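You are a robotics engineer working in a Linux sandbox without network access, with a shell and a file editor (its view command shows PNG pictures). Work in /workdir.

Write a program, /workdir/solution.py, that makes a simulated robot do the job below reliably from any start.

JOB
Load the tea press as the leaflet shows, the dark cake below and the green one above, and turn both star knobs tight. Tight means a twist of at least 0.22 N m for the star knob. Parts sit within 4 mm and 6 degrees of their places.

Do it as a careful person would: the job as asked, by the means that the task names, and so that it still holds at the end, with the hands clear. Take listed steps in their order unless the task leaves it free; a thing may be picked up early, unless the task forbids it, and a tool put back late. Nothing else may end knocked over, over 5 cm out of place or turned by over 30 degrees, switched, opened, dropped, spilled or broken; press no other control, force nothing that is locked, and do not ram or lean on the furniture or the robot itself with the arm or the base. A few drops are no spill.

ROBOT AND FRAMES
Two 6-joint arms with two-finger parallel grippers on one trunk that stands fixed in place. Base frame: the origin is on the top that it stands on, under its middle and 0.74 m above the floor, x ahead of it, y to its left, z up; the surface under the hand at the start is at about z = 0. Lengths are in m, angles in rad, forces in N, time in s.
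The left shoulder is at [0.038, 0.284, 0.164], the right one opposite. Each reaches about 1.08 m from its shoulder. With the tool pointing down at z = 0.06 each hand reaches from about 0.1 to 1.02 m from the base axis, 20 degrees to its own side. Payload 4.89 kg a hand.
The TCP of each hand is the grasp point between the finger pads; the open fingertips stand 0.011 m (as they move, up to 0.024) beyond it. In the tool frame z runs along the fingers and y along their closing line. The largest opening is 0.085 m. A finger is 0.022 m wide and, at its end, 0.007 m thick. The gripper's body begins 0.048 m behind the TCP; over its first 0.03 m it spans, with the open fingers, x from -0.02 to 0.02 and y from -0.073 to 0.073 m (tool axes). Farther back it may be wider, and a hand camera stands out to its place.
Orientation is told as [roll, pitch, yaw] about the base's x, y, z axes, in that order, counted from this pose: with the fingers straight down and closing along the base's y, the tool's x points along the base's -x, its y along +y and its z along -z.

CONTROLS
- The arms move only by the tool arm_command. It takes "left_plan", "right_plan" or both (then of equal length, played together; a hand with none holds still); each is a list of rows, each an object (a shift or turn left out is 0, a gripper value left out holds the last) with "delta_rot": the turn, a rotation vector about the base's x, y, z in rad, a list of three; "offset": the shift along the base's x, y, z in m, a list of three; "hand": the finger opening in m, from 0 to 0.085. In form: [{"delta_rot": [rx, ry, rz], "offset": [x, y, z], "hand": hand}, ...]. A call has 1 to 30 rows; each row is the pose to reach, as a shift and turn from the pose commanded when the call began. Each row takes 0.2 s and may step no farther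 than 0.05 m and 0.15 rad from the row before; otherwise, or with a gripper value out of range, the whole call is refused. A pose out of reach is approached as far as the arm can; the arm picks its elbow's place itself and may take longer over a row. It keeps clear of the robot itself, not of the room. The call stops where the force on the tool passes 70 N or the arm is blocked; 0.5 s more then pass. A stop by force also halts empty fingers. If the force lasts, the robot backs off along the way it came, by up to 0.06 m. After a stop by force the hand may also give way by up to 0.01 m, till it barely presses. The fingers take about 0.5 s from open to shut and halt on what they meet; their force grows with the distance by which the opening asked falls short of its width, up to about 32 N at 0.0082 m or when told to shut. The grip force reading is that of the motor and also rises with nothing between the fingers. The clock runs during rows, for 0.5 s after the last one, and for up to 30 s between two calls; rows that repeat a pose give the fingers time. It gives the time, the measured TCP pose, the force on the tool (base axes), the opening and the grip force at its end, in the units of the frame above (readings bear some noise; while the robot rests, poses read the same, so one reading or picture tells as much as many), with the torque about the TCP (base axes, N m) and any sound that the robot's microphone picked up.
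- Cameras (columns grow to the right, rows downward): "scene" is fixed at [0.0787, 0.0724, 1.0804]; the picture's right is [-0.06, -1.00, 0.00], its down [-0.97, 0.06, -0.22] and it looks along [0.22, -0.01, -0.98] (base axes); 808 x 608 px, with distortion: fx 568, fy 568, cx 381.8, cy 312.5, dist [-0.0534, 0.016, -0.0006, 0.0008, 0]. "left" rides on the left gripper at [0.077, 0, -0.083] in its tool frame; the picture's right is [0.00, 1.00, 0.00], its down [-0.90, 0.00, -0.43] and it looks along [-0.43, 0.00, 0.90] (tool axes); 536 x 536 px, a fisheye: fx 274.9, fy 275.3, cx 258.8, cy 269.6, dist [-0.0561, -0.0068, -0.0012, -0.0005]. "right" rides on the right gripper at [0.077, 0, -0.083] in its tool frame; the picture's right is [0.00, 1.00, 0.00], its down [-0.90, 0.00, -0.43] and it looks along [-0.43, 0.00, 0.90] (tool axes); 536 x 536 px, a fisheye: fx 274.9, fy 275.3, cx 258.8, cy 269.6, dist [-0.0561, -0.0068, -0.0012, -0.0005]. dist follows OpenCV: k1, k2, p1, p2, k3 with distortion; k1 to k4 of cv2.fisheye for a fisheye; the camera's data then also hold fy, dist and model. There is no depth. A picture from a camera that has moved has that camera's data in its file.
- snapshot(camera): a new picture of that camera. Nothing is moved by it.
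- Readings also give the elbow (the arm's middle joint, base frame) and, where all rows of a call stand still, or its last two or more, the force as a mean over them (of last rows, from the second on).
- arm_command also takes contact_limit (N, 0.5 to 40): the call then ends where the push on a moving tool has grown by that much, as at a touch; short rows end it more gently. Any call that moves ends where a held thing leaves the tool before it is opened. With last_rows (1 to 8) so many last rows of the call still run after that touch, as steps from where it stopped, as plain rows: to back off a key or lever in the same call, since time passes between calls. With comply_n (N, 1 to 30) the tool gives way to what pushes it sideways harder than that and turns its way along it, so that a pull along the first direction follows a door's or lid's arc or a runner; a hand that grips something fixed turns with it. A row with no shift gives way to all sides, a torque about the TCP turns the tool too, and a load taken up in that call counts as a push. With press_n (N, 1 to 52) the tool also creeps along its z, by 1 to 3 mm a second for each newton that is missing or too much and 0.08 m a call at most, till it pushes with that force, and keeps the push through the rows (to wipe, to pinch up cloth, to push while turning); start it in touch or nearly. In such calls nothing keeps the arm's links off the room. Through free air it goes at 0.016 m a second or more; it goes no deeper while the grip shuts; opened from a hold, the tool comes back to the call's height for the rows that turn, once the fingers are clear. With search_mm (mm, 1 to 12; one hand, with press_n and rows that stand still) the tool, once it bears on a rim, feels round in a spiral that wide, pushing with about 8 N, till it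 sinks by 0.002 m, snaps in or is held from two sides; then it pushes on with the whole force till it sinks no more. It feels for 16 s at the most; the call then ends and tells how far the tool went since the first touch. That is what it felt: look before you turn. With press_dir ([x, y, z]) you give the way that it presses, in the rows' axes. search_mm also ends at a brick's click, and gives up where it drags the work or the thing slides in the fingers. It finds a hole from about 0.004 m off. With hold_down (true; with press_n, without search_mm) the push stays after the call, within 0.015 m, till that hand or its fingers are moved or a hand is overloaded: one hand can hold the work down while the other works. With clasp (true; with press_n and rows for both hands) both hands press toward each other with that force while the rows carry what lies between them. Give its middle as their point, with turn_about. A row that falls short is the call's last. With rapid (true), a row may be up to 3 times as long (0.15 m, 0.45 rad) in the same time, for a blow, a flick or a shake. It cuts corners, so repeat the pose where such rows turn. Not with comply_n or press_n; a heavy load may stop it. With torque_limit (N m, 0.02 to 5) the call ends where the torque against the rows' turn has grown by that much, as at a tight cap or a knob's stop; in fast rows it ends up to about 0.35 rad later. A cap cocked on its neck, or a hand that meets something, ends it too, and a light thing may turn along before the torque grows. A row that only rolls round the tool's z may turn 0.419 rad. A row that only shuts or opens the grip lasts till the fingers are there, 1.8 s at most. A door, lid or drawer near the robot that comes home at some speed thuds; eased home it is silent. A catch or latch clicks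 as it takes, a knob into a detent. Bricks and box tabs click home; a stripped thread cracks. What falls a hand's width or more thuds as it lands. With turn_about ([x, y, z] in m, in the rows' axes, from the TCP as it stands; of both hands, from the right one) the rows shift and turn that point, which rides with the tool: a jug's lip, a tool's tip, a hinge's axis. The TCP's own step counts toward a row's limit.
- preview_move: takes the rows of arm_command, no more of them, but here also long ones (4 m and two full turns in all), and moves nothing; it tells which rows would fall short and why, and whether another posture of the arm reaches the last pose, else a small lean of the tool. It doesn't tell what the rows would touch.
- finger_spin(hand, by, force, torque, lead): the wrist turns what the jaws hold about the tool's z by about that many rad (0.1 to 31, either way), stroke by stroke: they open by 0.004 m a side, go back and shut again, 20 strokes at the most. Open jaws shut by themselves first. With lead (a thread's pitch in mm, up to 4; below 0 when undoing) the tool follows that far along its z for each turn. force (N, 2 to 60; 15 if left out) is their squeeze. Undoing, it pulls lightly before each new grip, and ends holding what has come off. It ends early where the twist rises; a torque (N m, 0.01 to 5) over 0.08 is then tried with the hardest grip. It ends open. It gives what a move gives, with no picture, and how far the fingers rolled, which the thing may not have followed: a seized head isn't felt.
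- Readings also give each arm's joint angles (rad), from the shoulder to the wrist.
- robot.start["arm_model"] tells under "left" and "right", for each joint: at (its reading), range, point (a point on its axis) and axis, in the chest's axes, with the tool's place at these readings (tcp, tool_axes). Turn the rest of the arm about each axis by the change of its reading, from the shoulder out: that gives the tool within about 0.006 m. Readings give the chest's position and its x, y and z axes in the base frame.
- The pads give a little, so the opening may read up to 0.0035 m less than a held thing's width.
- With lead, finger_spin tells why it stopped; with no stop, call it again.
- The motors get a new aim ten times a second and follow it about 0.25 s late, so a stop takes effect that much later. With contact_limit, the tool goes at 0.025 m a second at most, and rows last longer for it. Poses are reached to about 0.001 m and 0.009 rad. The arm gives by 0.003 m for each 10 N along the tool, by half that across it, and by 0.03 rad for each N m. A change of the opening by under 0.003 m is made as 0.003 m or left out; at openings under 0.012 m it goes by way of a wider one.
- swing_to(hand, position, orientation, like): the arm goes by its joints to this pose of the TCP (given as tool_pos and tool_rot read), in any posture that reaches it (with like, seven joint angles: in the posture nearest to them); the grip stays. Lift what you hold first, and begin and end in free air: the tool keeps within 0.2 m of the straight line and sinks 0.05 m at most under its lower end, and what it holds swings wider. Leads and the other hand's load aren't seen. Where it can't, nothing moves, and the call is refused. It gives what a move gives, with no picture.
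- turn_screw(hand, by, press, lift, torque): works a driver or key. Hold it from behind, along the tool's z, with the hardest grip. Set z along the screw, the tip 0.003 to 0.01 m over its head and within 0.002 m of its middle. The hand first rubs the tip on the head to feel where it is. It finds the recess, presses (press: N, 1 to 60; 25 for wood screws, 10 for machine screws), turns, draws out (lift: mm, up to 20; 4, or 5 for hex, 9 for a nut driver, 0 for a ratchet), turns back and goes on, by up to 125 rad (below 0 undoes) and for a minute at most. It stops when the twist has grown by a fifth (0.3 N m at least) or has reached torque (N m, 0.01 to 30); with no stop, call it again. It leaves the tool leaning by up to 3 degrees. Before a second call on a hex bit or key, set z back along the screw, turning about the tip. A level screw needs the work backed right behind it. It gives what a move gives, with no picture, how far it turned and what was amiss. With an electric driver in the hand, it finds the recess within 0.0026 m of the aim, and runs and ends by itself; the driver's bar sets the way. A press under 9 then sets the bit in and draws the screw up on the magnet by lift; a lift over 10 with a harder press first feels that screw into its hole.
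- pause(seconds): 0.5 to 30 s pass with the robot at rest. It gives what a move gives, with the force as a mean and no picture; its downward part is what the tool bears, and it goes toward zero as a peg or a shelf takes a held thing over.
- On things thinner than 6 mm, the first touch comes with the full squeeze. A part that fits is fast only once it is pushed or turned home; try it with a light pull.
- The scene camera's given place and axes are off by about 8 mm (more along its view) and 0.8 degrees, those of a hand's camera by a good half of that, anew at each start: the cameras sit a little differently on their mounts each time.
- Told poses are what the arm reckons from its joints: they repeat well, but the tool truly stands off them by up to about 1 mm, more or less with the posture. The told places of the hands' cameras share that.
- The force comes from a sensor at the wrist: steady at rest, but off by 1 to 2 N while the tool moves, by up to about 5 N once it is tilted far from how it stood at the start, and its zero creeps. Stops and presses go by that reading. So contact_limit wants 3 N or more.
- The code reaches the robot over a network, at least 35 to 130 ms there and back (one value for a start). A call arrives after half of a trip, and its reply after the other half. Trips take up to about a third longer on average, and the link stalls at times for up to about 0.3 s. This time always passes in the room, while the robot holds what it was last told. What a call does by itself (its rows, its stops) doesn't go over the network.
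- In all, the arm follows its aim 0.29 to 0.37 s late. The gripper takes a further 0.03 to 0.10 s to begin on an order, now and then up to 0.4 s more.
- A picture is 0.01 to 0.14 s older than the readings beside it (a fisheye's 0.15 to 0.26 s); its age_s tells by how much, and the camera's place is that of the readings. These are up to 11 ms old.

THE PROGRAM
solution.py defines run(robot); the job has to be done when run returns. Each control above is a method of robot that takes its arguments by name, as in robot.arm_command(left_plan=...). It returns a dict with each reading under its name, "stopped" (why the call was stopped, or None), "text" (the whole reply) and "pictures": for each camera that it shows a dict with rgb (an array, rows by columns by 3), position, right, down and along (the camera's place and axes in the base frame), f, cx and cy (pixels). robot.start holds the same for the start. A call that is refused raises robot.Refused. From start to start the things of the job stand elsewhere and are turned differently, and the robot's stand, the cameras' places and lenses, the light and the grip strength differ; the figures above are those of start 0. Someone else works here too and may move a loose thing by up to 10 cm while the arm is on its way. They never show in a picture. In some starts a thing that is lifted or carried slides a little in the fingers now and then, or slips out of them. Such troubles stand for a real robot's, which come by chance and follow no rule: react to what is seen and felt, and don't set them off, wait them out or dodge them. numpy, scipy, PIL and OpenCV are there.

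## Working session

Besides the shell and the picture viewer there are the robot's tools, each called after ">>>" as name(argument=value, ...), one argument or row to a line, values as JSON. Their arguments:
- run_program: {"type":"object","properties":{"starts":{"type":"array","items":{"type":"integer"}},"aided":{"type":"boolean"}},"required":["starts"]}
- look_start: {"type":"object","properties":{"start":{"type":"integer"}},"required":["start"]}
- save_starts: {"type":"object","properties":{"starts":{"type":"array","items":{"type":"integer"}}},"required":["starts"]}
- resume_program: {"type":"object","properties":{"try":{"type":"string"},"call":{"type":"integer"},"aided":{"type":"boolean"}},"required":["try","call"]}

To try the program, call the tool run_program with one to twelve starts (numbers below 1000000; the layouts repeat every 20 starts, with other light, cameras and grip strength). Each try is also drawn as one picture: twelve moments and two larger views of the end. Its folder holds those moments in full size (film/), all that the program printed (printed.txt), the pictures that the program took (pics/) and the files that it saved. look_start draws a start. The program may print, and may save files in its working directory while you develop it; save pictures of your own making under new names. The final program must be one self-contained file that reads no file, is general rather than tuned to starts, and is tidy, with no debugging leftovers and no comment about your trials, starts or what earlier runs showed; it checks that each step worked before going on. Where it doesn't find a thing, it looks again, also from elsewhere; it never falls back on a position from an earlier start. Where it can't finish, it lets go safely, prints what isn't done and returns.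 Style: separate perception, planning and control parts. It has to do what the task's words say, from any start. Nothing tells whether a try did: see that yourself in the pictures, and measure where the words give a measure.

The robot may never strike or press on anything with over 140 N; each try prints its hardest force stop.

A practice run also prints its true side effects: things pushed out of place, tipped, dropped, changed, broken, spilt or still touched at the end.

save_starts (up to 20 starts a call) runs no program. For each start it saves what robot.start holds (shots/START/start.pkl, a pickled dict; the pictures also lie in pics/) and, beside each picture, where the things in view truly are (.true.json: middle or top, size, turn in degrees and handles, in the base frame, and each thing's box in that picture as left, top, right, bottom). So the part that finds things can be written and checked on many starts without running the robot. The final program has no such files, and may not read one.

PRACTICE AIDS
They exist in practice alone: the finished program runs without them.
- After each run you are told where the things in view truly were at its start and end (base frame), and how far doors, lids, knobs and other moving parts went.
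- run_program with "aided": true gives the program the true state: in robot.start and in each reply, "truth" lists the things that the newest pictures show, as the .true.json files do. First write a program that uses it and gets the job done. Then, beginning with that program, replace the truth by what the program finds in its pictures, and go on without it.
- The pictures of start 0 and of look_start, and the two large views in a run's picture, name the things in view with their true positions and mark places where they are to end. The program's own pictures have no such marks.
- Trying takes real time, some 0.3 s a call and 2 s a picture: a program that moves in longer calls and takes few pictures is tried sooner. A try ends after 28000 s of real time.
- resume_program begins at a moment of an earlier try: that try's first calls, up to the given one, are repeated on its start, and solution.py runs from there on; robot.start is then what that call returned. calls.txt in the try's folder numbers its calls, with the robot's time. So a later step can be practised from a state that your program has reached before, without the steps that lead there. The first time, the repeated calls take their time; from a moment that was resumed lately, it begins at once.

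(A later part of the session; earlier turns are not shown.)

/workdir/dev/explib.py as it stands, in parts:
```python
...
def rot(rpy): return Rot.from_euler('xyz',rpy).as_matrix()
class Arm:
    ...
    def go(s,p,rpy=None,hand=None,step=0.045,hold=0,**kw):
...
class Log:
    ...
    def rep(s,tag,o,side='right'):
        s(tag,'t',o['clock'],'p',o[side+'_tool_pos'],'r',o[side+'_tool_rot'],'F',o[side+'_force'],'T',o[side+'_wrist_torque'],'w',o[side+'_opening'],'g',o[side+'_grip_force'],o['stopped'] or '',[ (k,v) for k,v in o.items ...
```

>>> run_program(
  starts=[19],
  aided=true,
)

```text
start 19: the program ran to its end; ended at 230 s after 181 calls; force stops 1, the hardest at 70 N; side effects: press knob is still touched; picture: runs/008_start19/film.png
truly, at the start (base frame, m): mould ring middle [0.296, 0.09, 0.015], turned 32.0 degrees; dark tea cake middle [0.232, 0.305, 0.009], turned 130.0 degrees; plunger middle [0.407, 0.147, 0.012], turned 68.0 degrees; mould ring middle [0.471, -0.242, 0.015], turned -111.0 degrees; green tea cake middle [0.273, -0.266, 0.009], turned 110.0 degrees; plunger middle [0.468, -0.036, 0.012], turned 93.0 degrees; pressure cap middle [0.43, 0.252, 0.011], turned -122.0 degrees; yoke bar middle [0.21, -0.028, 0.009], turned -92.0 degrees; star knob middle [0.49, -0.362, 0.012], turned 102.0 degrees; star knob middle [0.391, -0.361, 0.012], turned 116.0 degrees; leaflet middle [0.678, 0.033, 0.133], turned -81.0 degrees
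truly, at the end (base frame, m): mould ring middle [0.365, -0.05, 0.031], turned 76.0 degrees; dark tea cake middle [0.365, -0.051, 0.032], turned 169.0 degrees; plunger middle [0.366, -0.05, 0.053], turned 113.0 degrees; mould ring middle [0.366, -0.049, 0.072], turned -65.0 degrees; green tea cake middle [0.366, -0.05, 0.073], turned 154.0 degrees; plunger middle [0.366, -0.049, 0.094], turned 141.0 degrees; pressure cap middle [0.366, -0.049, 0.111], turned -77.0 degrees; yoke bar middle [0.365, -0.05, 0.131], turned -90.0 degrees; star knob middle [0.366, -0.116, 0.166], turned -97.0 degrees; star knob middle [0.391, -0.361, 0.012], turned 116.0 degrees; leaflet middle [0.678, 0.033, 0.133], turned -81.0 degrees
STOP stopped in row 6 (right hand): the force on the tool passed its limit at 70 N (the readings are from after the stop); the commanded pose is now the measured one
STOP stopped in row 7 (right hand): the force on the tool changed by as much as was asked; the commanded pose now lies on the row's line, as far along as the tool got
STOP stopped in row 8 (right hand): the force on the tool changed by as much as was asked; the commanded pose now lies on the row's line, as far along as the tool got
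STOP stopped in row 5 (right hand): the force on the tool changed by as much as was asked; the commanded pose now lies on the row's line, as far along as the tool got
STOP stopped in row 7 (right hand): the force on the tool changed by as much as was asked; the commanded pose now lies on the row's line, as far along as the tool got
STOP stopped in row 8 (right hand): the force on the tool changed by as much as was asked; the commanded pose now lies on the row's line, as far along as the tool got
STOP stopped in row 7 (right hand): the force on the tool changed by as much as was asked; the commanded pose now lies on the row's line, as far along as the tool got
STOP stopped in row 6 (right hand): the force on the tool changed by as much as was asked; the commanded pose now lies on the row's line, as far along as the tool got
STOP stopped in row 6 (right hand): the force on the tool changed by as much as was asked; the commanded pose now lies on the row's line, as far along as the tool got
```

```bash
cd /workdir; cut -c1-230 runs/008_start19/log.txt | sed 's/stopped in row.*/STOP/' | tail -n 28; tail -n 3 runs/008_start19/calls.txt
```

```text
  now [('mould ring', [0.365, -0.05, 0.031], [0.016, 0.046], 0, 76.0), ('dark tea cake', [0.365, -0.051, 0.033], [0.024, 0.041], 0, 169.0)]
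grip plunger t 83.9 p [0.4072, 0.1474, 0.0291] r [0.0, 0.001, 0.0] F [-0.6, -0.6, 0.5] T [0.08, -0.08, -0.01] w 0.058 g 26.6  []
touch t 91.8 p [0.3655, -0.0499, 0.0701] r [0.002, -0.003, 0.783] F [-0.1, -0.3, 0.9] T [0.06, -0.04, 0.01] w 0.058 g 26.9 STOP
gz 0.028764852940967582
  now [('dark tea cake', [0.365, -0.051, 0.033], [0.024, 0.041], 0, 169.0), ('plunger', [0.366, -0.05, 0.053], [0.041, 0.065], 0, 113.0)]
grip mould ring t 106.5 p [0.4716, -0.2421, 0.0301] r [-0.005, 0.007, 0.007] F [0.3, -0.5, 0.7] T [0.05, 0.01, 0.0] w 0.058 g 26.8  []
touch t 114.8 p [0.3661, -0.0497, 0.0872] r [-0.002, 0.002, 0.787] F [-0.7, -0.2, 1.3] T [-0.01, -0.13, -0.02] w 0.058 g 26.8 STOP
gz 0.029764852940967583
  now [('plunger', [0.366, -0.05, 0.053], [0.041, 0.065], 0, 113.0), ('mould ring', [0.366, -0.05, 0.072], [0.057, 0.087], 0, -66.0)]
grip green tea cake t 129.6 p [0.273, -0.2663, 0.0321] r [-0.004, 0.002, 0.0] F [-0.4, 0.2, 0.3] T [-0.04, -0.04, -0.03] w 0.0467 g 26.2  []
touch t 137.8 p [0.3667, -0.0503, 0.1087] r [0.0, 0.0, 0.787] F [0.0, 0.0, 0.8] T [0.02, -0.02, -0.01] w 0.0467 g 26.6 STOP
gz 0.03198564624045914
  now [('mould ring', [0.366, -0.049, 0.072], [0.057, 0.087], 0, -65.0), ('green tea cake', [0.366, -0.051, 0.073], [0.065, 0.082], 0, 154.0)]
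grip plunger t 152.5 p [0.4668, -0.0362, 0.0289] r [0.004, 0.002, -0.004] F [0.0, -0.3, 1.1] T [0.01, -0.01, -0.01] w 0.058 g 26.5  []
touch t 160.9 p [0.3649, -0.0499, 0.1108] r [0.0, 0.0, 0.787] F [0.3, 0.2, 1.6] T [0.02, 0.01, -0.01] w 0.0576 g 26.1 STOP
gz 0.028764852940967582
  now [('green tea cake', [0.366, -0.05, 0.073], [0.065, 0.082], 0, 154.0), ('plunger', [0.366, -0.049, 0.094], [0.082, 0.106], 0, 141.0)]
grip pressure cap t 175.8 p [0.4299, 0.2513, 0.0269] r [0.0, 0.005, 0.0] F [-1.2, -1.4, 2.1] T [0.05, -0.04, -0.01] w 0.0572 g 26.9  []
touch t 184.0 p [0.366, -0.0495, 0.1265] r [0.002, 0.0, 0.785] F [0.4, 0.2, -2.0] T [0.01, 0.0, -0.01] w 0.0572 g 26.6 STOP
gz 0.02676485294096758
  now [('plunger', [0.366, -0.049, 0.094], [0.082, 0.106], 0, 141.0), ('pressure cap', [0.366, -0.049, 0.111], [0.1, 0.122], 0, -77.0)]
grip yoke bar t 198.6 p [0.2097, -0.0287, 0.0279] r [-0.003, 0.0, 1.534] F [-0.1, -0.2, 0.9] T [0.06, -0.01, -0.02] w 0.034 g 26.5  []
touch t 205.8 p [0.3654, -0.0508, 0.173] r [-0.002, -0.004, 1.564] F [-0.5, -2.0, -1.2] T [0.07, -0.01, -0.04] w 0.034 g 26.9 STOP
gz 0.027803225713214818
  now [('pressure cap', [0.366, -0.049, 0.111], [0.1, 0.122], 0, -77.0), ('yoke bar', [0.365, -0.05, 0.131], [0.122, 0.14], 0, -90.0)]
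grip knob t 221.4 p [0.4903, -0.3617, 0.0356] r [0.004, 0.005, -0.314] F [0.1, -0.3, 0.6] T [0.03, 0.01, -0.01] w 0.0409 g 26.3  []
rod [ 0.36559658 -0.11601351] gz 0.03445673989696833
near t 230.2 p [0.366, -0.1155, 0.1891] r [0.0, 0.009, 2.501] F [0.3, 0.0, -0.2] T [0.01, 0.01, -0.01] w 0.0409 g 26.6  []
179 228.8 s snapshot
180 230.2 s arm_command
181 230.3 s snapshot
```

```bash
cd /workdir; cut -c1-230 runs/008_start19/log.txt | sed 's/stopped in row.*/STOP/' | head -n 8; python3 - <<'E'
import pickle,cv2,numpy as np
out=pickle.load(open('runs/008_start19/out.pkl','rb'))
for t,c,o in out[:12]: print(t,o['arm']['right_tool_pos'],o['arm']['right_tool_rot'],o['arm']['right_force'],(o['arm']['stopped'] or '')[:30])
f=lambda o:cv2.rotate(o['pictures']['right']['rgb'][...,::-1],cv2.ROTATE_180)
sel=[o for t,c,o in out if t.startswith('near')]
ims=[f(o)[40:340,108:428] for o in sel]+[f(out[-4][2])[40:340,108:428]]
ims2=[f(o)[200:500,108:428] for t,c,o in out if t.startswith('stack')]
cv2.imwrite('dev/a.png',np.vstack([np.hstack(ims[:5]),np.hstack(ims[5:10]),np.hstack([ims2[i] for i in (0,1,2,6,7)])]))
E
```

```text
cal [ 3.65832659e-01 -5.00139314e-02  1.56721936e+00 -5.39759694e-03
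 -1.47729709e-03  3.98309934e-03 -2.39082134e-03 -6.21445038e-03
 -1.71344700e-03] 0.17118742113119073
grip mould ring t 36.6 p [0.2956, 0.0902, 0.0307] r [-0.002, 0.007, -0.002] F [-0.8, -0.6, 1.1] T [0.07, -0.08, 0.01] w 0.058 g 26.9  []
touch t 45.1 p [0.3658, -0.0493, 0.0465] r [0.004, 0.0, 0.784] F [-0.7, -1.3, 2.1] T [0.06, -0.06, 0.01] w 0.058 g 26.9 STOP
gz 0.029764852940967583
  now [('mould ring', [0.366, -0.049, 0.031], [0.016, 0.046], 0, 76.0)]
grip dark tea cake t 60.3 p [0.232, 0.3041, 0.032] r [0.0, 0.0, 0.005] F [0.5, -0.6, 0.2] T [0.1, 0.06, 0.0] w 0.0467 g 26.7  []
cal [0.3595, -0.0563, 0.3005] [0.0, 0.0, 0.0] [-0.3, -0.4, 0.3] 
cal [0.3601, -0.0562, 0.1853] [-0.005, 0.0, -1.398] [-0.5, 0.0, 0.5] 
cal [0.36, -0.0562, 0.1852] [-0.004, 0.0, 0.001] [0.0, 0.2, 0.5] 
cal [0.36, -0.0561, 0.185] [-0.004, 0.0, 1.398] [-0.1, 0.1, 0.8] 
over mould ring [0.3582, 0.0911, 0.1144] [-0.004, 0.007, -0.002] [-0.4, 0.0, -0.1] stopped in row 6 (right hand):
pre mould ring [0.2958, 0.0901, 0.0604] [-0.002, 0.007, -0.002] [-0.5, -0.3, 0.5] 
grip mould ring [0.2956, 0.0902, 0.0307] [-0.002, 0.007, -0.002] [-0.8, -0.6, 1.1] 
carry mould ring [0.3651, -0.0499, 0.21] [0.002, 0.002, 0.784] [0.1, 0.2, -0.7] 
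near mould ring [0.3652, -0.0496, 0.058] [0.004, 0.002, 0.784] [-0.1, 0.2, -0.8] 
stack mould ring [0.4201, 0.0041, 0.1898] [0.004, 0.0, 0.784] [-0.6, -0.6, 0.0] 
over dark tea cake [0.3084, 0.3045, 0.0899] [0.0, 0.0, 0.005] [-0.7, 0.1, 0.1] 
pre dark tea cake [0.2322, 0.3039, 0.0599] [0.0, -0.002, 0.005] [-0.1, -0.7, 0.3] 
```

View /workdir/dev/a.png

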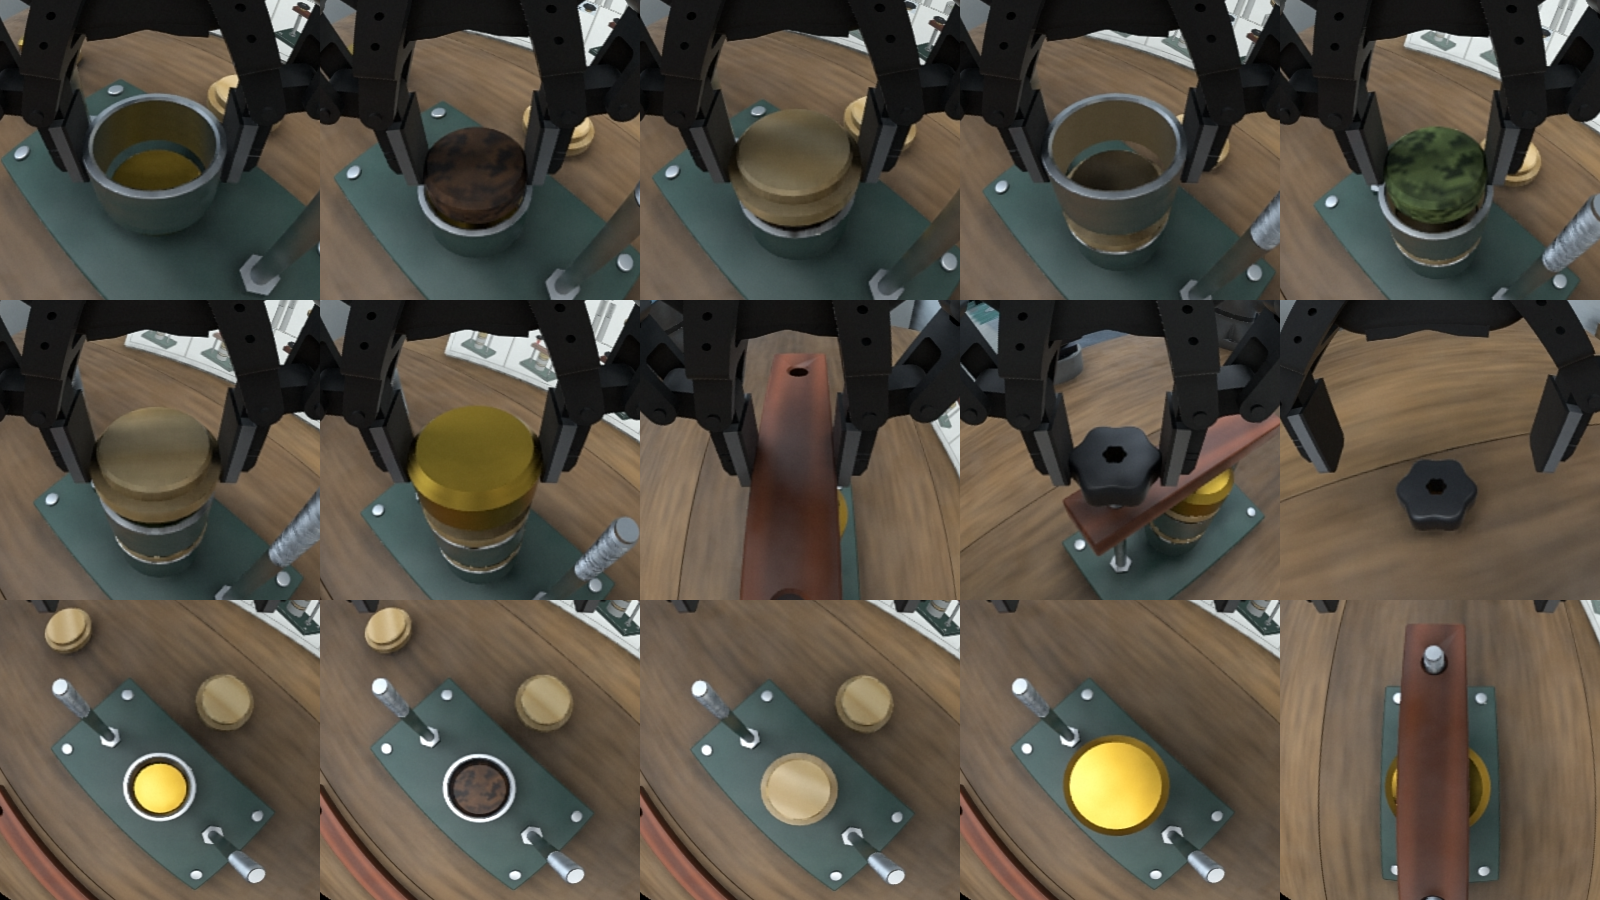

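```bash
cd /workdir; cp dev/explib.py solution.py; cat >> solution.py <<'E'
def run(robot):
    log=Log()
    o=robot.pause(seconds=0.5); robot.start=o
    A=Arm(robot,'right')
    def kn(o): return [(u['centre'],u['yaw'],u['tilt']) for u in o['truth'] if u['name']=='star knob' and u['centre'][2]>0.1]
    o=A.go(A.p-[0,0,0.02],step=0.002,contact_limit=4); log.rep('touch',o); log(kn(robot.snapshot(camera='right')))
    for i in range(6):
        rows=[dict(delta_rot=[0,0,-0.2*(k+1)]) for k in range(4)]
        o=robot.arm_command(right_plan=rows,press_n=4,torque_limit=0.3); log.rep('turn',o); log('   ',o.get('truth') and kn(o))
    log(o['text'])
    log(kn(robot.snapshot(camera='right')))
    for i in range(6):
        o=robot.finger_spin(hand='right',by=6.28,force=20,lead=1.5,torque=0.35); log.rep('spin',o); log([ (k,v) for k,v in o.items() if not k.startswith(('left','right_','chest','text','truth','pict'))]); log('   ',kn(robot.snapshot(camera='right')))
E
```

```text
(no output)
```

>>> resume_program(
  try="runs/008_start19",
  call=181,
  aided=true,
)

```text
start 19: the program ran to its end; ended at 437 s after 22 calls; force stops 1, the hardest at 70 N; side effects: none; picture: runs/009_start19/film.png
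truly, at the start (base frame, m): mould ring middle [0.296, 0.09, 0.015], turned 32.0 degrees; dark tea cake middle [0.232, 0.305, 0.009], turned 130.0 degrees; plunger middle [0.407, 0.147, 0.012], turned 68.0 degrees; mould ring middle [0.471, -0.242, 0.015], turned -111.0 degrees; green tea cake middle [0.273, -0.266, 0.009], turned 110.0 degrees; plunger middle [0.468, -0.036, 0.012], turned 93.0 degrees; pressure cap middle [0.43, 0.252, 0.011], turned -122.0 degrees; yoke bar middle [0.21, -0.028, 0.009], turned -92.0 degrees; star knob middle [0.49, -0.362, 0.012], turned 102.0 degrees; star knob middle [0.391, -0.361, 0.012], turned 116.0 degrees; leaflet middle [0.678, 0.033, 0.133], turned -81.0 degrees
truly, at the end (base frame, m): mould ring middle [0.365, -0.05, 0.031], turned 76.0 degrees; dark tea cake middle [0.365, -0.051, 0.033], turned 169.0 degrees; plunger middle [0.366, -0.05, 0.053], turned 113.0 degrees; mould ring middle [0.366, -0.049, 0.072], turned -65.0 degrees; green tea cake middle [0.366, -0.05, 0.073], turned 154.0 degrees; plunger middle [0.366, -0.049, 0.094], turned 141.0 degrees; pressure cap middle [0.366, -0.049, 0.111], turned -77.0 degrees; yoke bar middle [0.365, -0.05, 0.131], turned -90.0 degrees; star knob middle [0.365, -0.115, 0.152], turned 5.0 degrees; star knob middle [0.391, -0.361, 0.012], turned 116.0 degrees; leaflet middle [0.678, 0.033, 0.133], turned -81.0 degrees
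STOP stopped in row 5 (right hand): the force on the tool changed by as much as was asked; the commanded pose now lies on the row's line, as far along as the tool got
```

```bash
cd /workdir; ls runs | tail -n 1; cut -c1-420 runs/009*/log.txt | grep -v '^left\|^chest\|^right_'
```

```text
009_start19
touch t 233.0 p [0.3663, -0.1152, 0.1852] r [-0.002, 0.009, 2.501] F [0.1, -0.5, 0.5] T [0.09, -0.04, 0.0] w 0.0412 g 26.5 stopped in row 5 (right hand): the force on the tool changed by as much as was asked; the commanded pose now lies on the row's line, as far along as the tool got []
[([0.365, -0.114, 0.161], -95.0, 4)]
turn t 234.7 p [0.3654, -0.1159, 0.1852] r [-0.002, 0.007, 1.702] F [-0.1, -0.7, 3.4] T [0.07, 0.0, 0.0] w 0.0412 g 26.5  []
    [([0.365, -0.114, 0.161], -141.0, 4)]
turn t 236.2 p [0.3648, -0.116, 0.1854] r [-0.002, 0.011, 0.899] F [-4.0, -1.0, 4.0] T [-0.08, -0.06, 0.0] w 0.0412 g 26.6  []
    [([0.366, -0.115, 0.161], 173.0, 4)]
turn t 237.8 p [0.3643, -0.1156, 0.1854] r [-0.002, 0.012, 0.1] F [-3.9, 1.7, 4.4] T [0.03, 0.12, 0.0] w 0.0412 g 27.3  []
    [([0.366, -0.115, 0.161], 127.0, 4)]
turn t 239.4 p [0.3642, -0.1148, 0.1855] r [0.0, 0.009, -0.703] F [-5.4, 5.0, 4.1] T [0.09, 0.17, 0.01] w 0.0412 g 27.3  []
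    [([0.365, -0.116, 0.161], 81.0, 4)]
turn t 241.0 p [0.3648, -0.1144, 0.1854] r [-0.003, 0.012, -1.499] F [-3.6, 6.1, 2.8] T [0.15, 0.07, 0.0] w 0.0412 g 26.8  []
    [([0.365, -0.116, 0.161], 35.0, 4)]
turn t 242.6 p [0.3656, -0.1147, 0.185] r [-0.011, 0.009, -2.299] F [-3.1, 4.6, 5.3] T [0.26, 0.12, 0.0] w 0.0412 g 26.4  []
    [([0.365, -0.116, 0.161], -10.0, 3)]
clock: 242.6
right joints allow a turn about the tool's z of: [0.175, -5.76]
stops so far: 1, the hardest at 70 N
[([0.365, -0.115, 0.161], -9.0, 0)]
spin t 281.8 p [0.3649, -0.1147, 0.1837] r [-0.005, -0.006, 0.852] F [-0.2, -0.2, 0.3] T [0.03, -0.03, 0.0] w 0.0608 g 0.1  []
[('stopped', None), ('clock', 281.8), ('stops so far', '1, the hardest at 70 N'), ('fingers rolled', 6.283), ('strokes', 4)]
    [([0.365, -0.115, 0.159], -8.0, 0)]
spin t 312.5 p [0.3651, -0.1142, 0.1822] r [-0.018, -0.007, 0.855] F [-0.3, -0.1, 0.0] T [0.03, -0.06, -0.02] w 0.0608 g 0.0  []
[('stopped', None), ('clock', 312.5), ('stops so far', '1, the hardest at 70 N'), ('fingers rolled', 6.283), ('strokes', 4)]
    [([0.365, -0.115, 0.158], -8.0, 0)]
spin t 342.5 p [0.3645, -0.1148, 0.1802] r [-0.028, -0.011, 0.862] F [-0.5, 0.2, 0.6] T [-0.02, -0.06, -0.03] w 0.0608 g 0.1  []
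[('stopped', None), ('clock', 342.5), ('stops so far', '1, the hardest at 70 N'), ('fingers rolled', 6.283), ('strokes', 4)]
    [([0.365, -0.115, 0.156], -7.0, 0)]
spin t 373.0 p [0.3645, -0.1146, 0.1779] r [-0.044, -0.012, 0.862] F [0.1, -0.5, 0.1] T [0.07, 0.01, 0.01] w 0.0608 g 0.1  []
[('stopped', None), ('clock', 373.0), ('stops so far', '1, the hardest at 70 N'), ('fingers rolled', 6.283), ('strokes', 4)]
    [([0.365, -0.115, 0.155], -4.0, 0)]
spin t 405.0 p [0.3638, -0.115, 0.1768] r [-0.044, -0.011, 0.864] F [-0.5, 0.3, 0.3] T [-0.06, -0.07, -0.01] w 0.0608 g 0.0  []
[('stopped', None), ('clock', 405.0), ('stops so far', '1, the hardest at 70 N'), ('fingers rolled', 6.283), ('strokes', 4)]
    [([0.365, -0.115, 0.153], 4.0, 0)]
spin t 436.7 p [0.3644, -0.1148, 0.1753] r [-0.042, -0.012, 0.871] F [-0.2, -0.7, -0.1] T [0.08, 0.0, -0.01] w 0.06 g 0.0  []
[('stopped', None), ('clock', 436.7), ('stops so far', '1, the hardest at 70 N'), ('fingers rolled', 6.283), ('strokes', 4)]
    [([0.365, -0.115, 0.152], 5.0, 0)]
```

```bash
cd /workdir; cp dev/explib.py solution.py; cat >> solution.py <<'E'
def run(robot):
    log=Log()
    o=robot.pause(seconds=0.5); robot.start=o
    A=Arm(robot,'right')
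    def kn(o): return [(u['centre'],u['yaw'],u['tilt']) for u in o['truth'] if u['name']=='star knob' and u['centre'][2]>0.1]
    o=A.go(A.p-[0,0,0.02],step=0.002,contact_limit=4)
    def twist(by,step,lead=0.0015,hand=None,hold=0,**kw):
        n=int(np.ceil(abs(by)/step))
        rows=[dict(delta_rot=[0,0,by*(k+1)/n],offset=[0,0,lead*by*(k+1)/n/2/np.pi]) for k in range(n)]
        if hand is not None: rows[0]['hand']=hand
        rows+=[dict(rows[-1]) for _ in range(hold)]
        return robot.arm_command(right_plan=rows,**kw)
    def grip(w): return robot.arm_command(right_plan=[dict(hand=w)])
    t=time.time()
    o=twist(-4.71,0.3,0,press_n=4,torque_limit=0.3); log.rep('first',o); log(kn(o))
    o=robot.arm_command(right_plan=[dict(offset=[0,0,0.003])]*4); log.rep('pull',o); log(kn(o))
    o=robot.arm_command(right_plan=[dict(offset=[0,0,-0.003])]*2)
    grip(0.05); twist(4.71,0.41,0)
    for i in range(7):
        o=grip(0.0); log.rep('grip',o)
        o=twist(-5.236 if i<6 else -0.1,0.4,torque_limit=0.15); log.rep('turn',o); log('  ',kn(o),time.time()-t)
        if o['stopped'] or i==6: break
        grip(0.05); twist(5.236,0.41,0)
    for i in range(16):
        o=twist(-0.2,0.1,hold=3,torque_limit=0.3); log.rep('tight',o); log('  ',kn(o))
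        if abs(o['right_wrist_torque'][2])>0.7: break
    log(o['text'])
    o=grip(0.06); log(kn(o))
E
```

```text
(no output)
```

>>> resume_program(
  try="runs/008_start19",
  call=181,
  aided=true,
)

```text
start 19: the program ran to its end; ended at 343 s after 50 calls; force stops 0; side effects: none; picture: runs/010_start19/film.png
truly, at the start (base frame, m): mould ring middle [0.296, 0.09, 0.015], turned 32.0 degrees; dark tea cake middle [0.232, 0.305, 0.009], turned 130.0 degrees; plunger middle [0.407, 0.147, 0.012], turned 68.0 degrees; mould ring middle [0.471, -0.242, 0.015], turned -111.0 degrees; green tea cake middle [0.273, -0.266, 0.009], turned 110.0 degrees; plunger middle [0.468, -0.036, 0.012], turned 93.0 degrees; pressure cap middle [0.43, 0.252, 0.011], turned -122.0 degrees; yoke bar middle [0.21, -0.028, 0.009], turned -92.0 degrees; star knob middle [0.49, -0.362, 0.012], turned 102.0 degrees; star knob middle [0.391, -0.361, 0.012], turned 116.0 degrees; leaflet middle [0.678, 0.033, 0.133], turned -81.0 degrees
truly, at the end (base frame, m): mould ring middle [0.365, -0.05, 0.031], turned 76.0 degrees; plunger middle [0.366, -0.05, 0.053], turned 113.0 degrees; mould ring middle [0.366, -0.049, 0.072], turned -65.0 degrees; plunger middle [0.366, -0.049, 0.094], turned 142.0 degrees; pressure cap middle [0.366, -0.049, 0.111], turned -76.0 degrees; yoke bar middle [0.365, -0.05, 0.131], turned -89.0 degrees; star knob middle [0.365, -0.115, 0.151], turned -174.0 degrees; star knob middle [0.391, -0.361, 0.012], turned 116.0 degrees; leaflet middle [0.678, 0.033, 0.133], turned -81.0 degrees
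STOP stopped in row 5 (right hand): the force on the tool changed by as much as was asked; the commanded pose now lies on the row's line, as far along as the tool got
```

```bash
cd /workdir; cut -c1-230 runs/010*/log.txt | grep -v '^left\|^chest\|^right_'
```

```text
first t 236.9 p [0.3657, -0.1142, 0.1833] r [-0.002, 0.012, -2.211] F [1.8, 6.1, 2.4] T [0.23, 0.08, 0.01] w 0.0409 g 26.2  []
[([0.365, -0.115, 0.16], -3.0, 0)]
pull t 238.5 p [0.3657, -0.1142, 0.1833] r [-0.004, 0.012, -2.213] F [2.1, 8.0, -5.2] T [0.31, 0.01, -0.02] w 0.0409 g 26.7  []
[([0.365, -0.115, 0.16], -3.0, 0)]
grip t 246.3 p [0.366, -0.1159, 0.1824] r [0.001, 0.004, 2.505] F [-0.3, -0.7, 0.5] T [0.08, -0.04, -0.02] w 0.0409 g 26.5  []
turn t 250.0 p [0.366, -0.1146, 0.1808] r [-0.005, 0.01, -2.603] F [-0.9, 11.1, 0.2] T [0.02, -0.12, 0.01] w 0.0409 g 26.5  []
   [([0.365, -0.115, 0.158], 64.0, 0)] 31.78126335144043
grip t 256.9 p [0.367, -0.1165, 0.1815] r [-0.007, 0.005, 2.635] F [1.9, 5.6, 1.1] T [-0.2, 0.04, -0.04] w 0.0409 g 26.7  []
turn t 260.9 p [0.3642, -0.1158, 0.1803] r [-0.009, 0.01, -2.599] F [-8.7, 8.2, 4.0] T [-0.01, -0.11, 0.05] w 0.0401 g 24.0  []
   [([0.365, -0.115, 0.157], 134.0, 0)] 49.458839416503906
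grip t 267.8 p [0.367, -0.1161, 0.1799] r [-0.012, 0.005, 2.637] F [1.2, 4.0, 0.5] T [0.21, 0.03, -0.04] w 0.0401 g 26.6  []
turn t 272.1 p [0.3668, -0.1144, 0.1785] r [-0.007, 0.016, -2.599] F [1.4, 12.3, 0.4] T [0.13, -0.16, 0.0] w 0.0395 g 27.0  []
   [([0.365, -0.115, 0.156], -165.0, 0)] 70.44036316871643
grip t 279.1 p [0.367, -0.1165, 0.1788] r [-0.012, 0.003, 2.637] F [2.3, 6.1, 0.5] T [-0.08, 0.07, -0.03] w 0.0395 g 26.8  []
turn t 283.6 p [0.3669, -0.1141, 0.1773] r [-0.007, 0.016, -2.602] F [1.3, 13.4, 0.2] T [0.0, -0.25, 0.0] w 0.0395 g 26.8  []
   [([0.365, -0.115, 0.155], -105.0, 0)] 97.32834506034851
grip t 290.4 p [0.3671, -0.1164, 0.1775] r [-0.009, 0.007, 2.632] F [1.4, 2.3, 0.7] T [0.11, -0.03, -0.02] w 0.0395 g 26.6  []
turn t 294.4 p [0.367, -0.1138, 0.1762] r [-0.007, 0.017, -2.6] F [1.5, 13.2, 0.7] T [0.23, -0.19, 0.01] w 0.0395 g 27.6  []
   [([0.365, -0.115, 0.153], -45.0, 0)] 125.34573292732239
grip t 300.6 p [0.3673, -0.1165, 0.1756] r [-0.007, 0.006, 2.632] F [1.3, 4.5, 0.0] T [0.1, -0.09, -0.01] w 0.0395 g 26.6  []
turn t 304.7 p [0.3669, -0.1139, 0.1746] r [-0.007, 0.016, -2.599] F [2.1, 13.6, -0.1] T [0.02, -0.27, -0.01] w 0.0395 g 26.5  []
   [([0.365, -0.115, 0.152], 16.0, 0)] 156.36258172988892
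grip t 310.8 p [0.3669, -0.1163, 0.1747] r [-0.009, 0.009, 2.637] F [1.3, 2.5, 0.3] T [0.11, -0.06, 0.0] w 0.0395 g 27.1  []
turn t 311.9 p [0.3667, -0.1165, 0.1747] r [-0.009, 0.009, 2.538] F [1.3, 4.4, 0.2] T [-0.01, -0.05, 0.03] w 0.0395 g 26.7  []
   [([0.365, -0.115, 0.152], 10.0, 0)] 170.8835825920105
tight t 313.6 p [0.3664, -0.1168, 0.1746] r [-0.007, 0.009, 2.335] F [-1.4, 3.7, 0.3] T [-0.09, -0.04, 0.02] w 0.0395 g 26.7  []
   [([0.365, -0.115, 0.152], -2.0, 0)]
tight t 315.4 p [0.3661, -0.117, 0.1745] r [-0.007, 0.007, 2.14] F [-2.2, 3.0, 0.3] T [-0.03, -0.02, 0.03] w 0.0395 g 26.4  []
   [([0.365, -0.115, 0.152], -13.0, 0)]
tight t 317.2 p [0.3656, -0.1172, 0.1744] r [-0.009, 0.007, 1.941] F [-5.6, 0.4, 0.9] T [0.11, -0.12, 0.05] w 0.0395 g 26.9  []
   [([0.365, -0.115, 0.152], -25.0, 0)]
tight t 319.0 p [0.3651, -0.1176, 0.1743] r [-0.01, 0.007, 1.735] F [-5.5, 1.1, 1.1] T [0.04, -0.08, 0.04] w 0.0395 g 27.1  []
   [([0.365, -0.115, 0.152], -36.0, 0)]
tight t 320.7 p [0.3647, -0.1176, 0.1742] r [-0.011, 0.005, 1.538] F [-6.0, 1.6, 0.6] T [-0.04, -0.08, 0.04] w 0.0395 g 26.7  []
   [([0.365, -0.115, 0.152], -48.0, 0)]
tight t 322.5 p [0.3643, -0.1175, 0.1743] r [-0.009, 0.007, 1.34] F [-9.3, 0.2, 1.3] T [-0.08, -0.15, 0.05] w 0.0395 g 26.8  []
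   [([0.365, -0.115, 0.152], -59.0, 0)]
tight t 324.3 p [0.3639, -0.1172, 0.1742] r [-0.009, 0.007, 1.138] F [-9.7, 2.4, 1.8] T [0.07, -0.12, 0.05] w 0.0395 g 26.7  []
   [([0.365, -0.115, 0.152], -70.0, 0)]
tight t 326.1 p [0.3636, -0.1167, 0.1741] r [-0.007, 0.01, 0.934] F [-12.0, 1.7, 2.4] T [-0.06, -0.06, 0.04] w 0.0395 g 27.1  []
   [([0.365, -0.115, 0.152], -82.0, 0)]
tight t 327.9 p [0.3633, -0.1164, 0.1741] r [-0.004, 0.014, 0.742] F [-12.5, 1.5, 2.9] T [-0.02, 0.09, 0.03] w 0.0395 g 26.8  []
   [([0.365, -0.115, 0.152], -93.0, 0)]
tight t 329.6 p [0.3629, -0.1163, 0.1741] r [-0.003, 0.014, 0.539] F [-13.8, 5.1, 2.6] T [-0.12, 0.07, 0.04] w 0.0395 g 27.1  []
   [([0.365, -0.115, 0.152], -105.0, 0)]
tight t 331.4 p [0.3627, -0.1159, 0.1741] r [-0.003, 0.014, 0.34] F [-12.8, 4.1, 2.5] T [-0.08, 0.18, 0.03] w 0.0395 g 26.5  []
   [([0.365, -0.115, 0.152], -116.0, 0)]
tight t 333.2 p [0.3627, -0.1153, 0.1738] r [-0.005, 0.016, 0.138] F [-14.6, 7.7, 2.7] T [0.02, 0.2, 0.04] w 0.0395 g 27.0  []
   [([0.365, -0.115, 0.151], -128.0, 0)]
tight t 334.9 p [0.3628, -0.1149, 0.1738] r [-0.003, 0.017, -0.064] F [-11.5, 9.1, 1.4] T [0.1, 0.23, 0.03] w 0.0395 g 26.8  []
   [([0.365, -0.115, 0.151], -139.0, 0)]
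tight t 336.7 p [0.3629, -0.1146, 0.1737] r [-0.003, 0.019, -0.264] F [-11.0, 9.1, 1.7] T [0.09, 0.26, 0.02] w 0.0395 g 27.0  []
   [([0.365, -0.115, 0.151], -151.0, 0)]
tight t 338.7 p [0.3631, -0.1143, 0.1737] r [-0.003, 0.019, -0.455] F [-11.9, 12.6, 1.3] T [0.17, 0.31, 0.02] w 0.0395 g 26.4  []
   [([0.365, -0.115, 0.151], -162.0, 0)]
tight t 340.5 p [0.3635, -0.1137, 0.1737] r [-0.004, 0.021, -0.659] F [-8.9, 14.3, 0.2] T [0.25, 0.31, 0.03] w 0.0395 g 26.4  []
   [([0.365, -0.115, 0.151], -174.0, 0)]
clock: 340.5
right joints allow a turn about the tool's z of: [1.92, -4.189]
stops so far: 1, the hardest at 70 N
[([0.365, -0.115, 0.151], -174.0, 0)]
```

```bash
cd /workdir; cp dev/explib.py solution.py; cat >> solution.py <<'E'
def run(robot):
    log=Log()
    o=robot.pause(seconds=0.5); robot.start=o
    A=Arm(robot,'right')
    def kn(o): return [(u['centre'],u['yaw'],u['tilt']) for u in o['truth'] if u['name']=='star knob' and u['centre'][2]>0.1]
    A.go(A.p+[0,0.0005,0])
    o=A.go(A.p-[0,0,0.02],step=0.002,contact_limit=4)
    def twist(by,step,lead=0.0015,hand=None,hold=0,**kw):
        n=int(np.ceil(abs(by)/step))
        rows=[dict(delta_rot=[0,0,by*(k+1)/n],offset=[0,0,lead*by*(k+1)/n/2/np.pi]) for k in range(n)]
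        if hand is not None: rows[0]['hand']=hand
        rows+=[dict(rows[-1]) for _ in range(hold)]
        return robot.arm_command(right_plan=rows,**kw)
    def grip(w): return robot.arm_command(right_plan=[dict(hand=w)])
    def back(o,yaw):
        grip(0.05)
        p=np.array(o['right_tool_pos']); y=o['right_tool_rot'][2]
        o=twist(yaw-y,0.41,0)
        R=rot(o['right_tool_rot']); w=Rot.from_matrix(rot([0,0,yaw])@R.T).as_rotvec()
        return robot.arm_command(right_plan=[dict(offset=[*(np.array([0.3656,-0.115])-o['right_tool_pos'][:2]),0],delta_rot=w.tolist())]*2)
    t=time.time()
    o=twist(-4.71,0.3,0,press_n=4,torque_limit=0.3); log.rep('first',o); log(kn(o))
    back(o,-2.21+5.236+0.05)
    for i in range(7):
        o=grip(0.0); log.rep('grip',o)
        if i==6: break
        o=twist(-5.236,0.4,torque_limit=0.15); log.rep('turn',o); log('  ',kn(o),time.time()-t)
        if o['stopped']: break
        back(o,o['right_tool_rot'][2]+5.236)
    o=twist(-3,0.1,torque_limit=0.15); log.rep('turn',o); log('  ',kn(o),time.time()-t)
    for i in range(14):
        o=twist(-0.15,0.05,hold=2,torque_limit=0.3); log.rep('tight',o); log('  ',kn(o))
        if abs(o['right_wrist_torque'][2])>0.6: break
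    log(o['text'])
    o=grip(0.06); log(kn(o))
E
```

```text
(no output)
```

>>> resume_program(
  try="runs/008_start19",
  call=181,
  aided=true,
)

```text
start 19: the program ran to its end; ended at 345 s after 54 calls; force stops 0; side effects: none; picture: runs/011_start19/film.png
truly, at the start (base frame, m): mould ring middle [0.296, 0.09, 0.015], turned 32.0 degrees; dark tea cake middle [0.232, 0.305, 0.009], turned 130.0 degrees; plunger middle [0.407, 0.147, 0.012], turned 68.0 degrees; mould ring middle [0.471, -0.242, 0.015], turned -111.0 degrees; green tea cake middle [0.273, -0.266, 0.009], turned 110.0 degrees; plunger middle [0.468, -0.036, 0.012], turned 93.0 degrees; pressure cap middle [0.43, 0.252, 0.011], turned -122.0 degrees; yoke bar middle [0.21, -0.028, 0.009], turned -92.0 degrees; star knob middle [0.49, -0.362, 0.012], turned 102.0 degrees; star knob middle [0.391, -0.361, 0.012], turned 116.0 degrees; leaflet middle [0.678, 0.033, 0.133], turned -81.0 degrees
truly, at the end (base frame, m): mould ring middle [0.365, -0.05, 0.031], turned 76.0 degrees; plunger middle [0.366, -0.05, 0.053], turned 113.0 degrees; mould ring middle [0.366, -0.049, 0.072], turned -65.0 degrees; plunger middle [0.366, -0.049, 0.094], turned 141.0 degrees; pressure cap middle [0.366, -0.049, 0.111], turned -77.0 degrees; yoke bar middle [0.365, -0.05, 0.131], turned -90.0 degrees; star knob middle [0.365, -0.115, 0.152], turned 63.0 degrees; leaflet middle [0.678, 0.033, 0.133], turned -81.0 degrees
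STOP stopped in row 5 (right hand): the force on the tool changed by as much as was asked; the commanded pose now lies on the row's line, as far along as the tool got
```

```bash
cd /workdir; cut -c1-200 runs/011*/log.txt | grep -v '^left\|^chest\|^right_'
```

```text
first t 237.9 p [0.3657, -0.114, 0.185] r [-0.005, 0.005, -2.208] F [-0.7, 1.8, 2.5] T [0.25, 0.07, 0.0] w 0.0409 g 26.8  []
[([0.365, -0.115, 0.16], -4.0, 0)]
grip t 245.5 p [0.3656, -0.1152, 0.1841] r [0.0, 0.0, 3.081] F [-0.5, -0.6, 0.6] T [0.07, -0.06, 0.0] w 0.0409 g 26.5  []
turn t 249.1 p [0.3653, -0.1147, 0.1828] r [0.0, 0.002, -2.157] F [-1.6, 2.2, 0.5] T [0.03, -0.08, 0.01] w 0.0409 g 26.6  []
   [([0.365, -0.115, 0.159], 56.0, 0)] 30.60227680206299
grip t 256.7 p [0.3658, -0.1153, 0.183] r [-0.011, 0.002, 3.082] F [0.0, 0.2, 0.3] T [-0.03, 0.0, -0.02] w 0.0409 g 27.3  []
turn t 260.3 p [0.3657, -0.1146, 0.1819] r [-0.011, 0.002, -2.154] F [-1.5, 2.6, 0.7] T [0.01, 0.02, 0.03] w 0.0409 g 26.6  []
   [([0.365, -0.115, 0.158], 116.0, 0)] 48.93973445892334
grip t 267.9 p [0.3656, -0.1151, 0.1818] r [0.0, 0.005, 3.084] F [-0.3, -0.1, 0.3] T [-0.01, -0.05, -0.01] w 0.0409 g 26.7  []
turn t 271.4 p [0.3656, -0.1143, 0.1806] r [0.0, 0.004, -2.154] F [-0.4, 2.4, 0.4] T [0.04, -0.06, 0.01] w 0.0409 g 26.7  []
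   [([0.365, -0.115, 0.157], 176.0, 0)] 67.34320044517517
grip t 279.1 p [0.3649, -0.1151, 0.1806] r [-0.003, -0.002, 3.08] F [-0.6, -0.2, 0.8] T [0.04, -0.08, -0.03] w 0.0409 g 26.8  []
turn t 283.5 p [0.3651, -0.115, 0.1792] r [-0.002, 0.0, -2.152] F [-0.2, 0.1, 0.4] T [-0.02, -0.03, 0.03] w 0.0409 g 26.3  []
   [([0.365, -0.115, 0.155], -124.0, 0)] 87.98661994934082
grip t 290.4 p [0.3654, -0.1152, 0.1791] r [-0.003, -0.002, 3.082] F [-0.3, 0.6, 0.5] T [0.01, -0.03, -0.05] w 0.0409 g 26.4  []
turn t 293.9 p [0.3652, -0.1149, 0.1778] r [-0.003, 0.002, -2.154] F [0.4, -0.6, 0.9] T [0.02, 0.0, 0.02] w 0.0409 g 26.5  []
   [([0.365, -0.115, 0.154], -64.0, 0)] 104.01655054092407
grip t 300.8 p [0.3662, -0.115, 0.1778] r [0.002, 0.0, 3.086] F [0.0, -0.6, 0.9] T [-0.04, -0.01, 0.0] w 0.0409 g 26.5  []
turn t 304.4 p [0.3655, -0.1141, 0.1765] r [0.0, 0.004, -2.154] F [-1.1, 2.8, 0.4] T [0.0, 0.05, 0.03] w 0.0409 g 26.8  []
   [([0.365, -0.115, 0.153], -4.0, 0)] 129.93737077713013
grip t 312.0 p [0.366, -0.115, 0.1763] r [-0.002, 0.004, 3.079] F [0.0, -0.4, 1.2] T [-0.02, 0.0, -0.01] w 0.0409 g 26.6  []
turn t 318.8 p [0.3641, -0.1151, 0.1756] r [0.0, 0.011, 0.08] F [-4.7, 1.1, 0.8] T [-0.01, -0.01, 0.02] w 0.0409 g 27.3  []
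   [([0.365, -0.115, 0.152], -176.0, 0)] 165.53900456428528
tight t 320.6 p [0.3641, -0.1149, 0.1756] r [-0.002, 0.008, -0.073] F [-4.7, 0.2, 0.4] T [0.22, 0.04, 0.03] w 0.0409 g 26.5  []
   [([0.365, -0.115, 0.152], 175.0, 0)]
tight t 322.4 p [0.3641, -0.1148, 0.1756] r [-0.002, 0.009, -0.218] F [-4.8, 0.4, 0.8] T [0.23, 0.02, 0.03] w 0.0409 g 27.2  []
   [([0.365, -0.115, 0.152], 167.0, 0)]
tight t 324.1 p [0.3641, -0.1147, 0.1755] r [0.0, 0.007, -0.374] F [-5.0, -0.6, 1.2] T [0.38, -0.04, 0.03] w 0.0409 g 26.6  []
   [([0.365, -0.115, 0.152], 158.0, 0)]
tight t 325.9 p [0.3641, -0.1146, 0.1755] r [-0.002, 0.005, -0.525] F [-4.5, 0.1, 1.0] T [0.25, -0.01, 0.01] w 0.0409 g 26.6  []
   [([0.365, -0.115, 0.152], 149.0, 0)]
tight t 327.7 p [0.3645, -0.1144, 0.1754] r [-0.001, 0.003, -0.672] F [-4.8, -0.1, 1.3] T [0.26, -0.06, 0.01] w 0.0409 g 26.9  []
   [([0.365, -0.115, 0.152], 141.0, 0)]
tight t 329.4 p [0.3646, -0.1143, 0.1753] r [-0.002, 0.005, -0.826] F [-4.8, 0.4, 0.9] T [0.18, -0.05, 0.02] w 0.0409 g 26.6  []
   [([0.365, -0.115, 0.152], 132.0, 0)]
tight t 331.4 p [0.3647, -0.1143, 0.1753] r [-0.002, 0.007, -0.971] F [-4.2, 0.3, 0.6] T [0.17, 0.05, 0.03] w 0.0409 g 26.8  []
   [([0.365, -0.115, 0.152], 124.0, 0)]
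tight t 333.2 p [0.3648, -0.1143, 0.1752] r [-0.002, 0.009, -1.121] F [-1.9, 2.3, 1.0] T [0.07, -0.08, 0.03] w 0.0409 g 26.6  []
   [([0.365, -0.115, 0.152], 115.0, 0)]
tight t 335.0 p [0.3649, -0.1142, 0.1752] r [-0.002, 0.009, -1.269] F [-1.7, 2.9, 0.1] T [0.04, -0.09, 0.03] w 0.0409 g 27.3  []
   [([0.365, -0.115, 0.152], 106.0, 0)]
tight t 336.8 p [0.365, -0.1142, 0.1752] r [-0.002, 0.009, -1.424] F [-1.5, 2.9, 0.1] T [0.02, -0.04, 0.02] w 0.0409 g 26.3  []
   [([0.365, -0.115, 0.152], 98.0, 0)]
tight t 338.7 p [0.3649, -0.1144, 0.1752] r [0.0, 0.007, -1.567] F [-1.5, 1.9, -0.3] T [0.1, -0.04, 0.02] w 0.0409 g 26.4  []
   [([0.365, -0.115, 0.152], 89.0, 0)]
tight t 340.4 p [0.365, -0.1144, 0.1752] r [0.0, 0.009, -1.721] F [-1.4, 3.3, 0.4] T [-0.01, -0.1, 0.02] w 0.0409 g 26.0  []
   [([0.365, -0.115, 0.152], 81.0, 0)]
tight t 342.2 p [0.3652, -0.1144, 0.1752] r [-0.002, 0.005, -1.873] F [-1.5, 2.7, 0.2] T [0.09, -0.25, 0.03] w 0.0409 g 27.4  []
   [([0.365, -0.115, 0.152], 72.0, 0)]
tight t 344.0 p [0.3652, -0.1145, 0.1751] r [-0.002, 0.007, -2.019] F [-1.4, 3.3, 0.3] T [-0.04, -0.11, 0.02] w 0.0409 g 27.3  []
   [([0.365, -0.115, 0.152], 63.0, 0)]
clock: 344.0
right joints allow a turn about the tool's z of: [0.524, -5.411]
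stops so far: 1, the hardest at 70 N
[([0.365, -0.115, 0.152], 63.0, 0)]
```

```bash
cd /workdir; python3 - <<'E'
s=open('solution.py').read()
s=s.replace("back(o,-2.21+5.236+0.05)","back(o,-2.21+4.712)").replace("for i in range(7):","for i in range(12):").replace("        if i==6: break\n","")
s=s.replace("o=twist(-5.236,0.4,torque_limit=0.15)","o=twist(-4.189,0.4 if i<7 else 0.15,torque_limit=0.15)").replace("[2]+5.236)","[2]+4.189)")
s=s.replace("    o=twist(-3,0.1,torque_limit=0.15); log.rep('turn',o); log('  ',kn(o),time.time()-t)\n","")
s=s.replace("o=grip(0.0); log.rep('grip',o)","o=grip(0.0)").replace("range(14)","range(8)").replace("twist(-0.15,0.05","twist(-0.08,0.04")
open('solution.py','w').write(s)
E
```

```text
(no output)
```

>>> resume_program(
  try="runs/008_start19",
  call=181,
  aided=true,
)

```text
start 19: the program ran to its end; ended at 393 s after 73 calls; force stops 0; side effects: none; picture: runs/012_start19/film.png
truly, at the start (base frame, m): mould ring middle [0.296, 0.09, 0.015], turned 32.0 degrees; dark tea cake middle [0.232, 0.305, 0.009], turned 130.0 degrees; plunger middle [0.407, 0.147, 0.012], turned 68.0 degrees; mould ring middle [0.471, -0.242, 0.015], turned -111.0 degrees; green tea cake middle [0.273, -0.266, 0.009], turned 110.0 degrees; plunger middle [0.468, -0.036, 0.012], turned 93.0 degrees; pressure cap middle [0.43, 0.252, 0.011], turned -122.0 degrees; yoke bar middle [0.21, -0.028, 0.009], turned -92.0 degrees; star knob middle [0.49, -0.362, 0.012], turned 102.0 degrees; star knob middle [0.391, -0.361, 0.012], turned 116.0 degrees; leaflet middle [0.678, 0.033, 0.133], turned -81.0 degrees
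truly, at the end (base frame, m): mould ring middle [0.365, -0.05, 0.031], turned 76.0 degrees; plunger middle [0.366, -0.05, 0.053], turned 113.0 degrees; mould ring middle [0.366, -0.049, 0.072], turned -66.0 degrees; plunger middle [0.365, -0.048, 0.094], turned 142.0 degrees; pressure cap middle [0.366, -0.048, 0.111], turned -75.0 degrees; yoke bar middle [0.365, -0.05, 0.133], turned -90.0 degrees; star knob middle [0.365, -0.115, 0.148], turned 50.0 degrees; leaflet middle [0.678, 0.033, 0.133], turned -81.0 degrees
STOP stopped in row 5 (right hand): the force on the tool changed by as much as was asked; the commanded pose now lies on the row's line, as far along as the tool got
```

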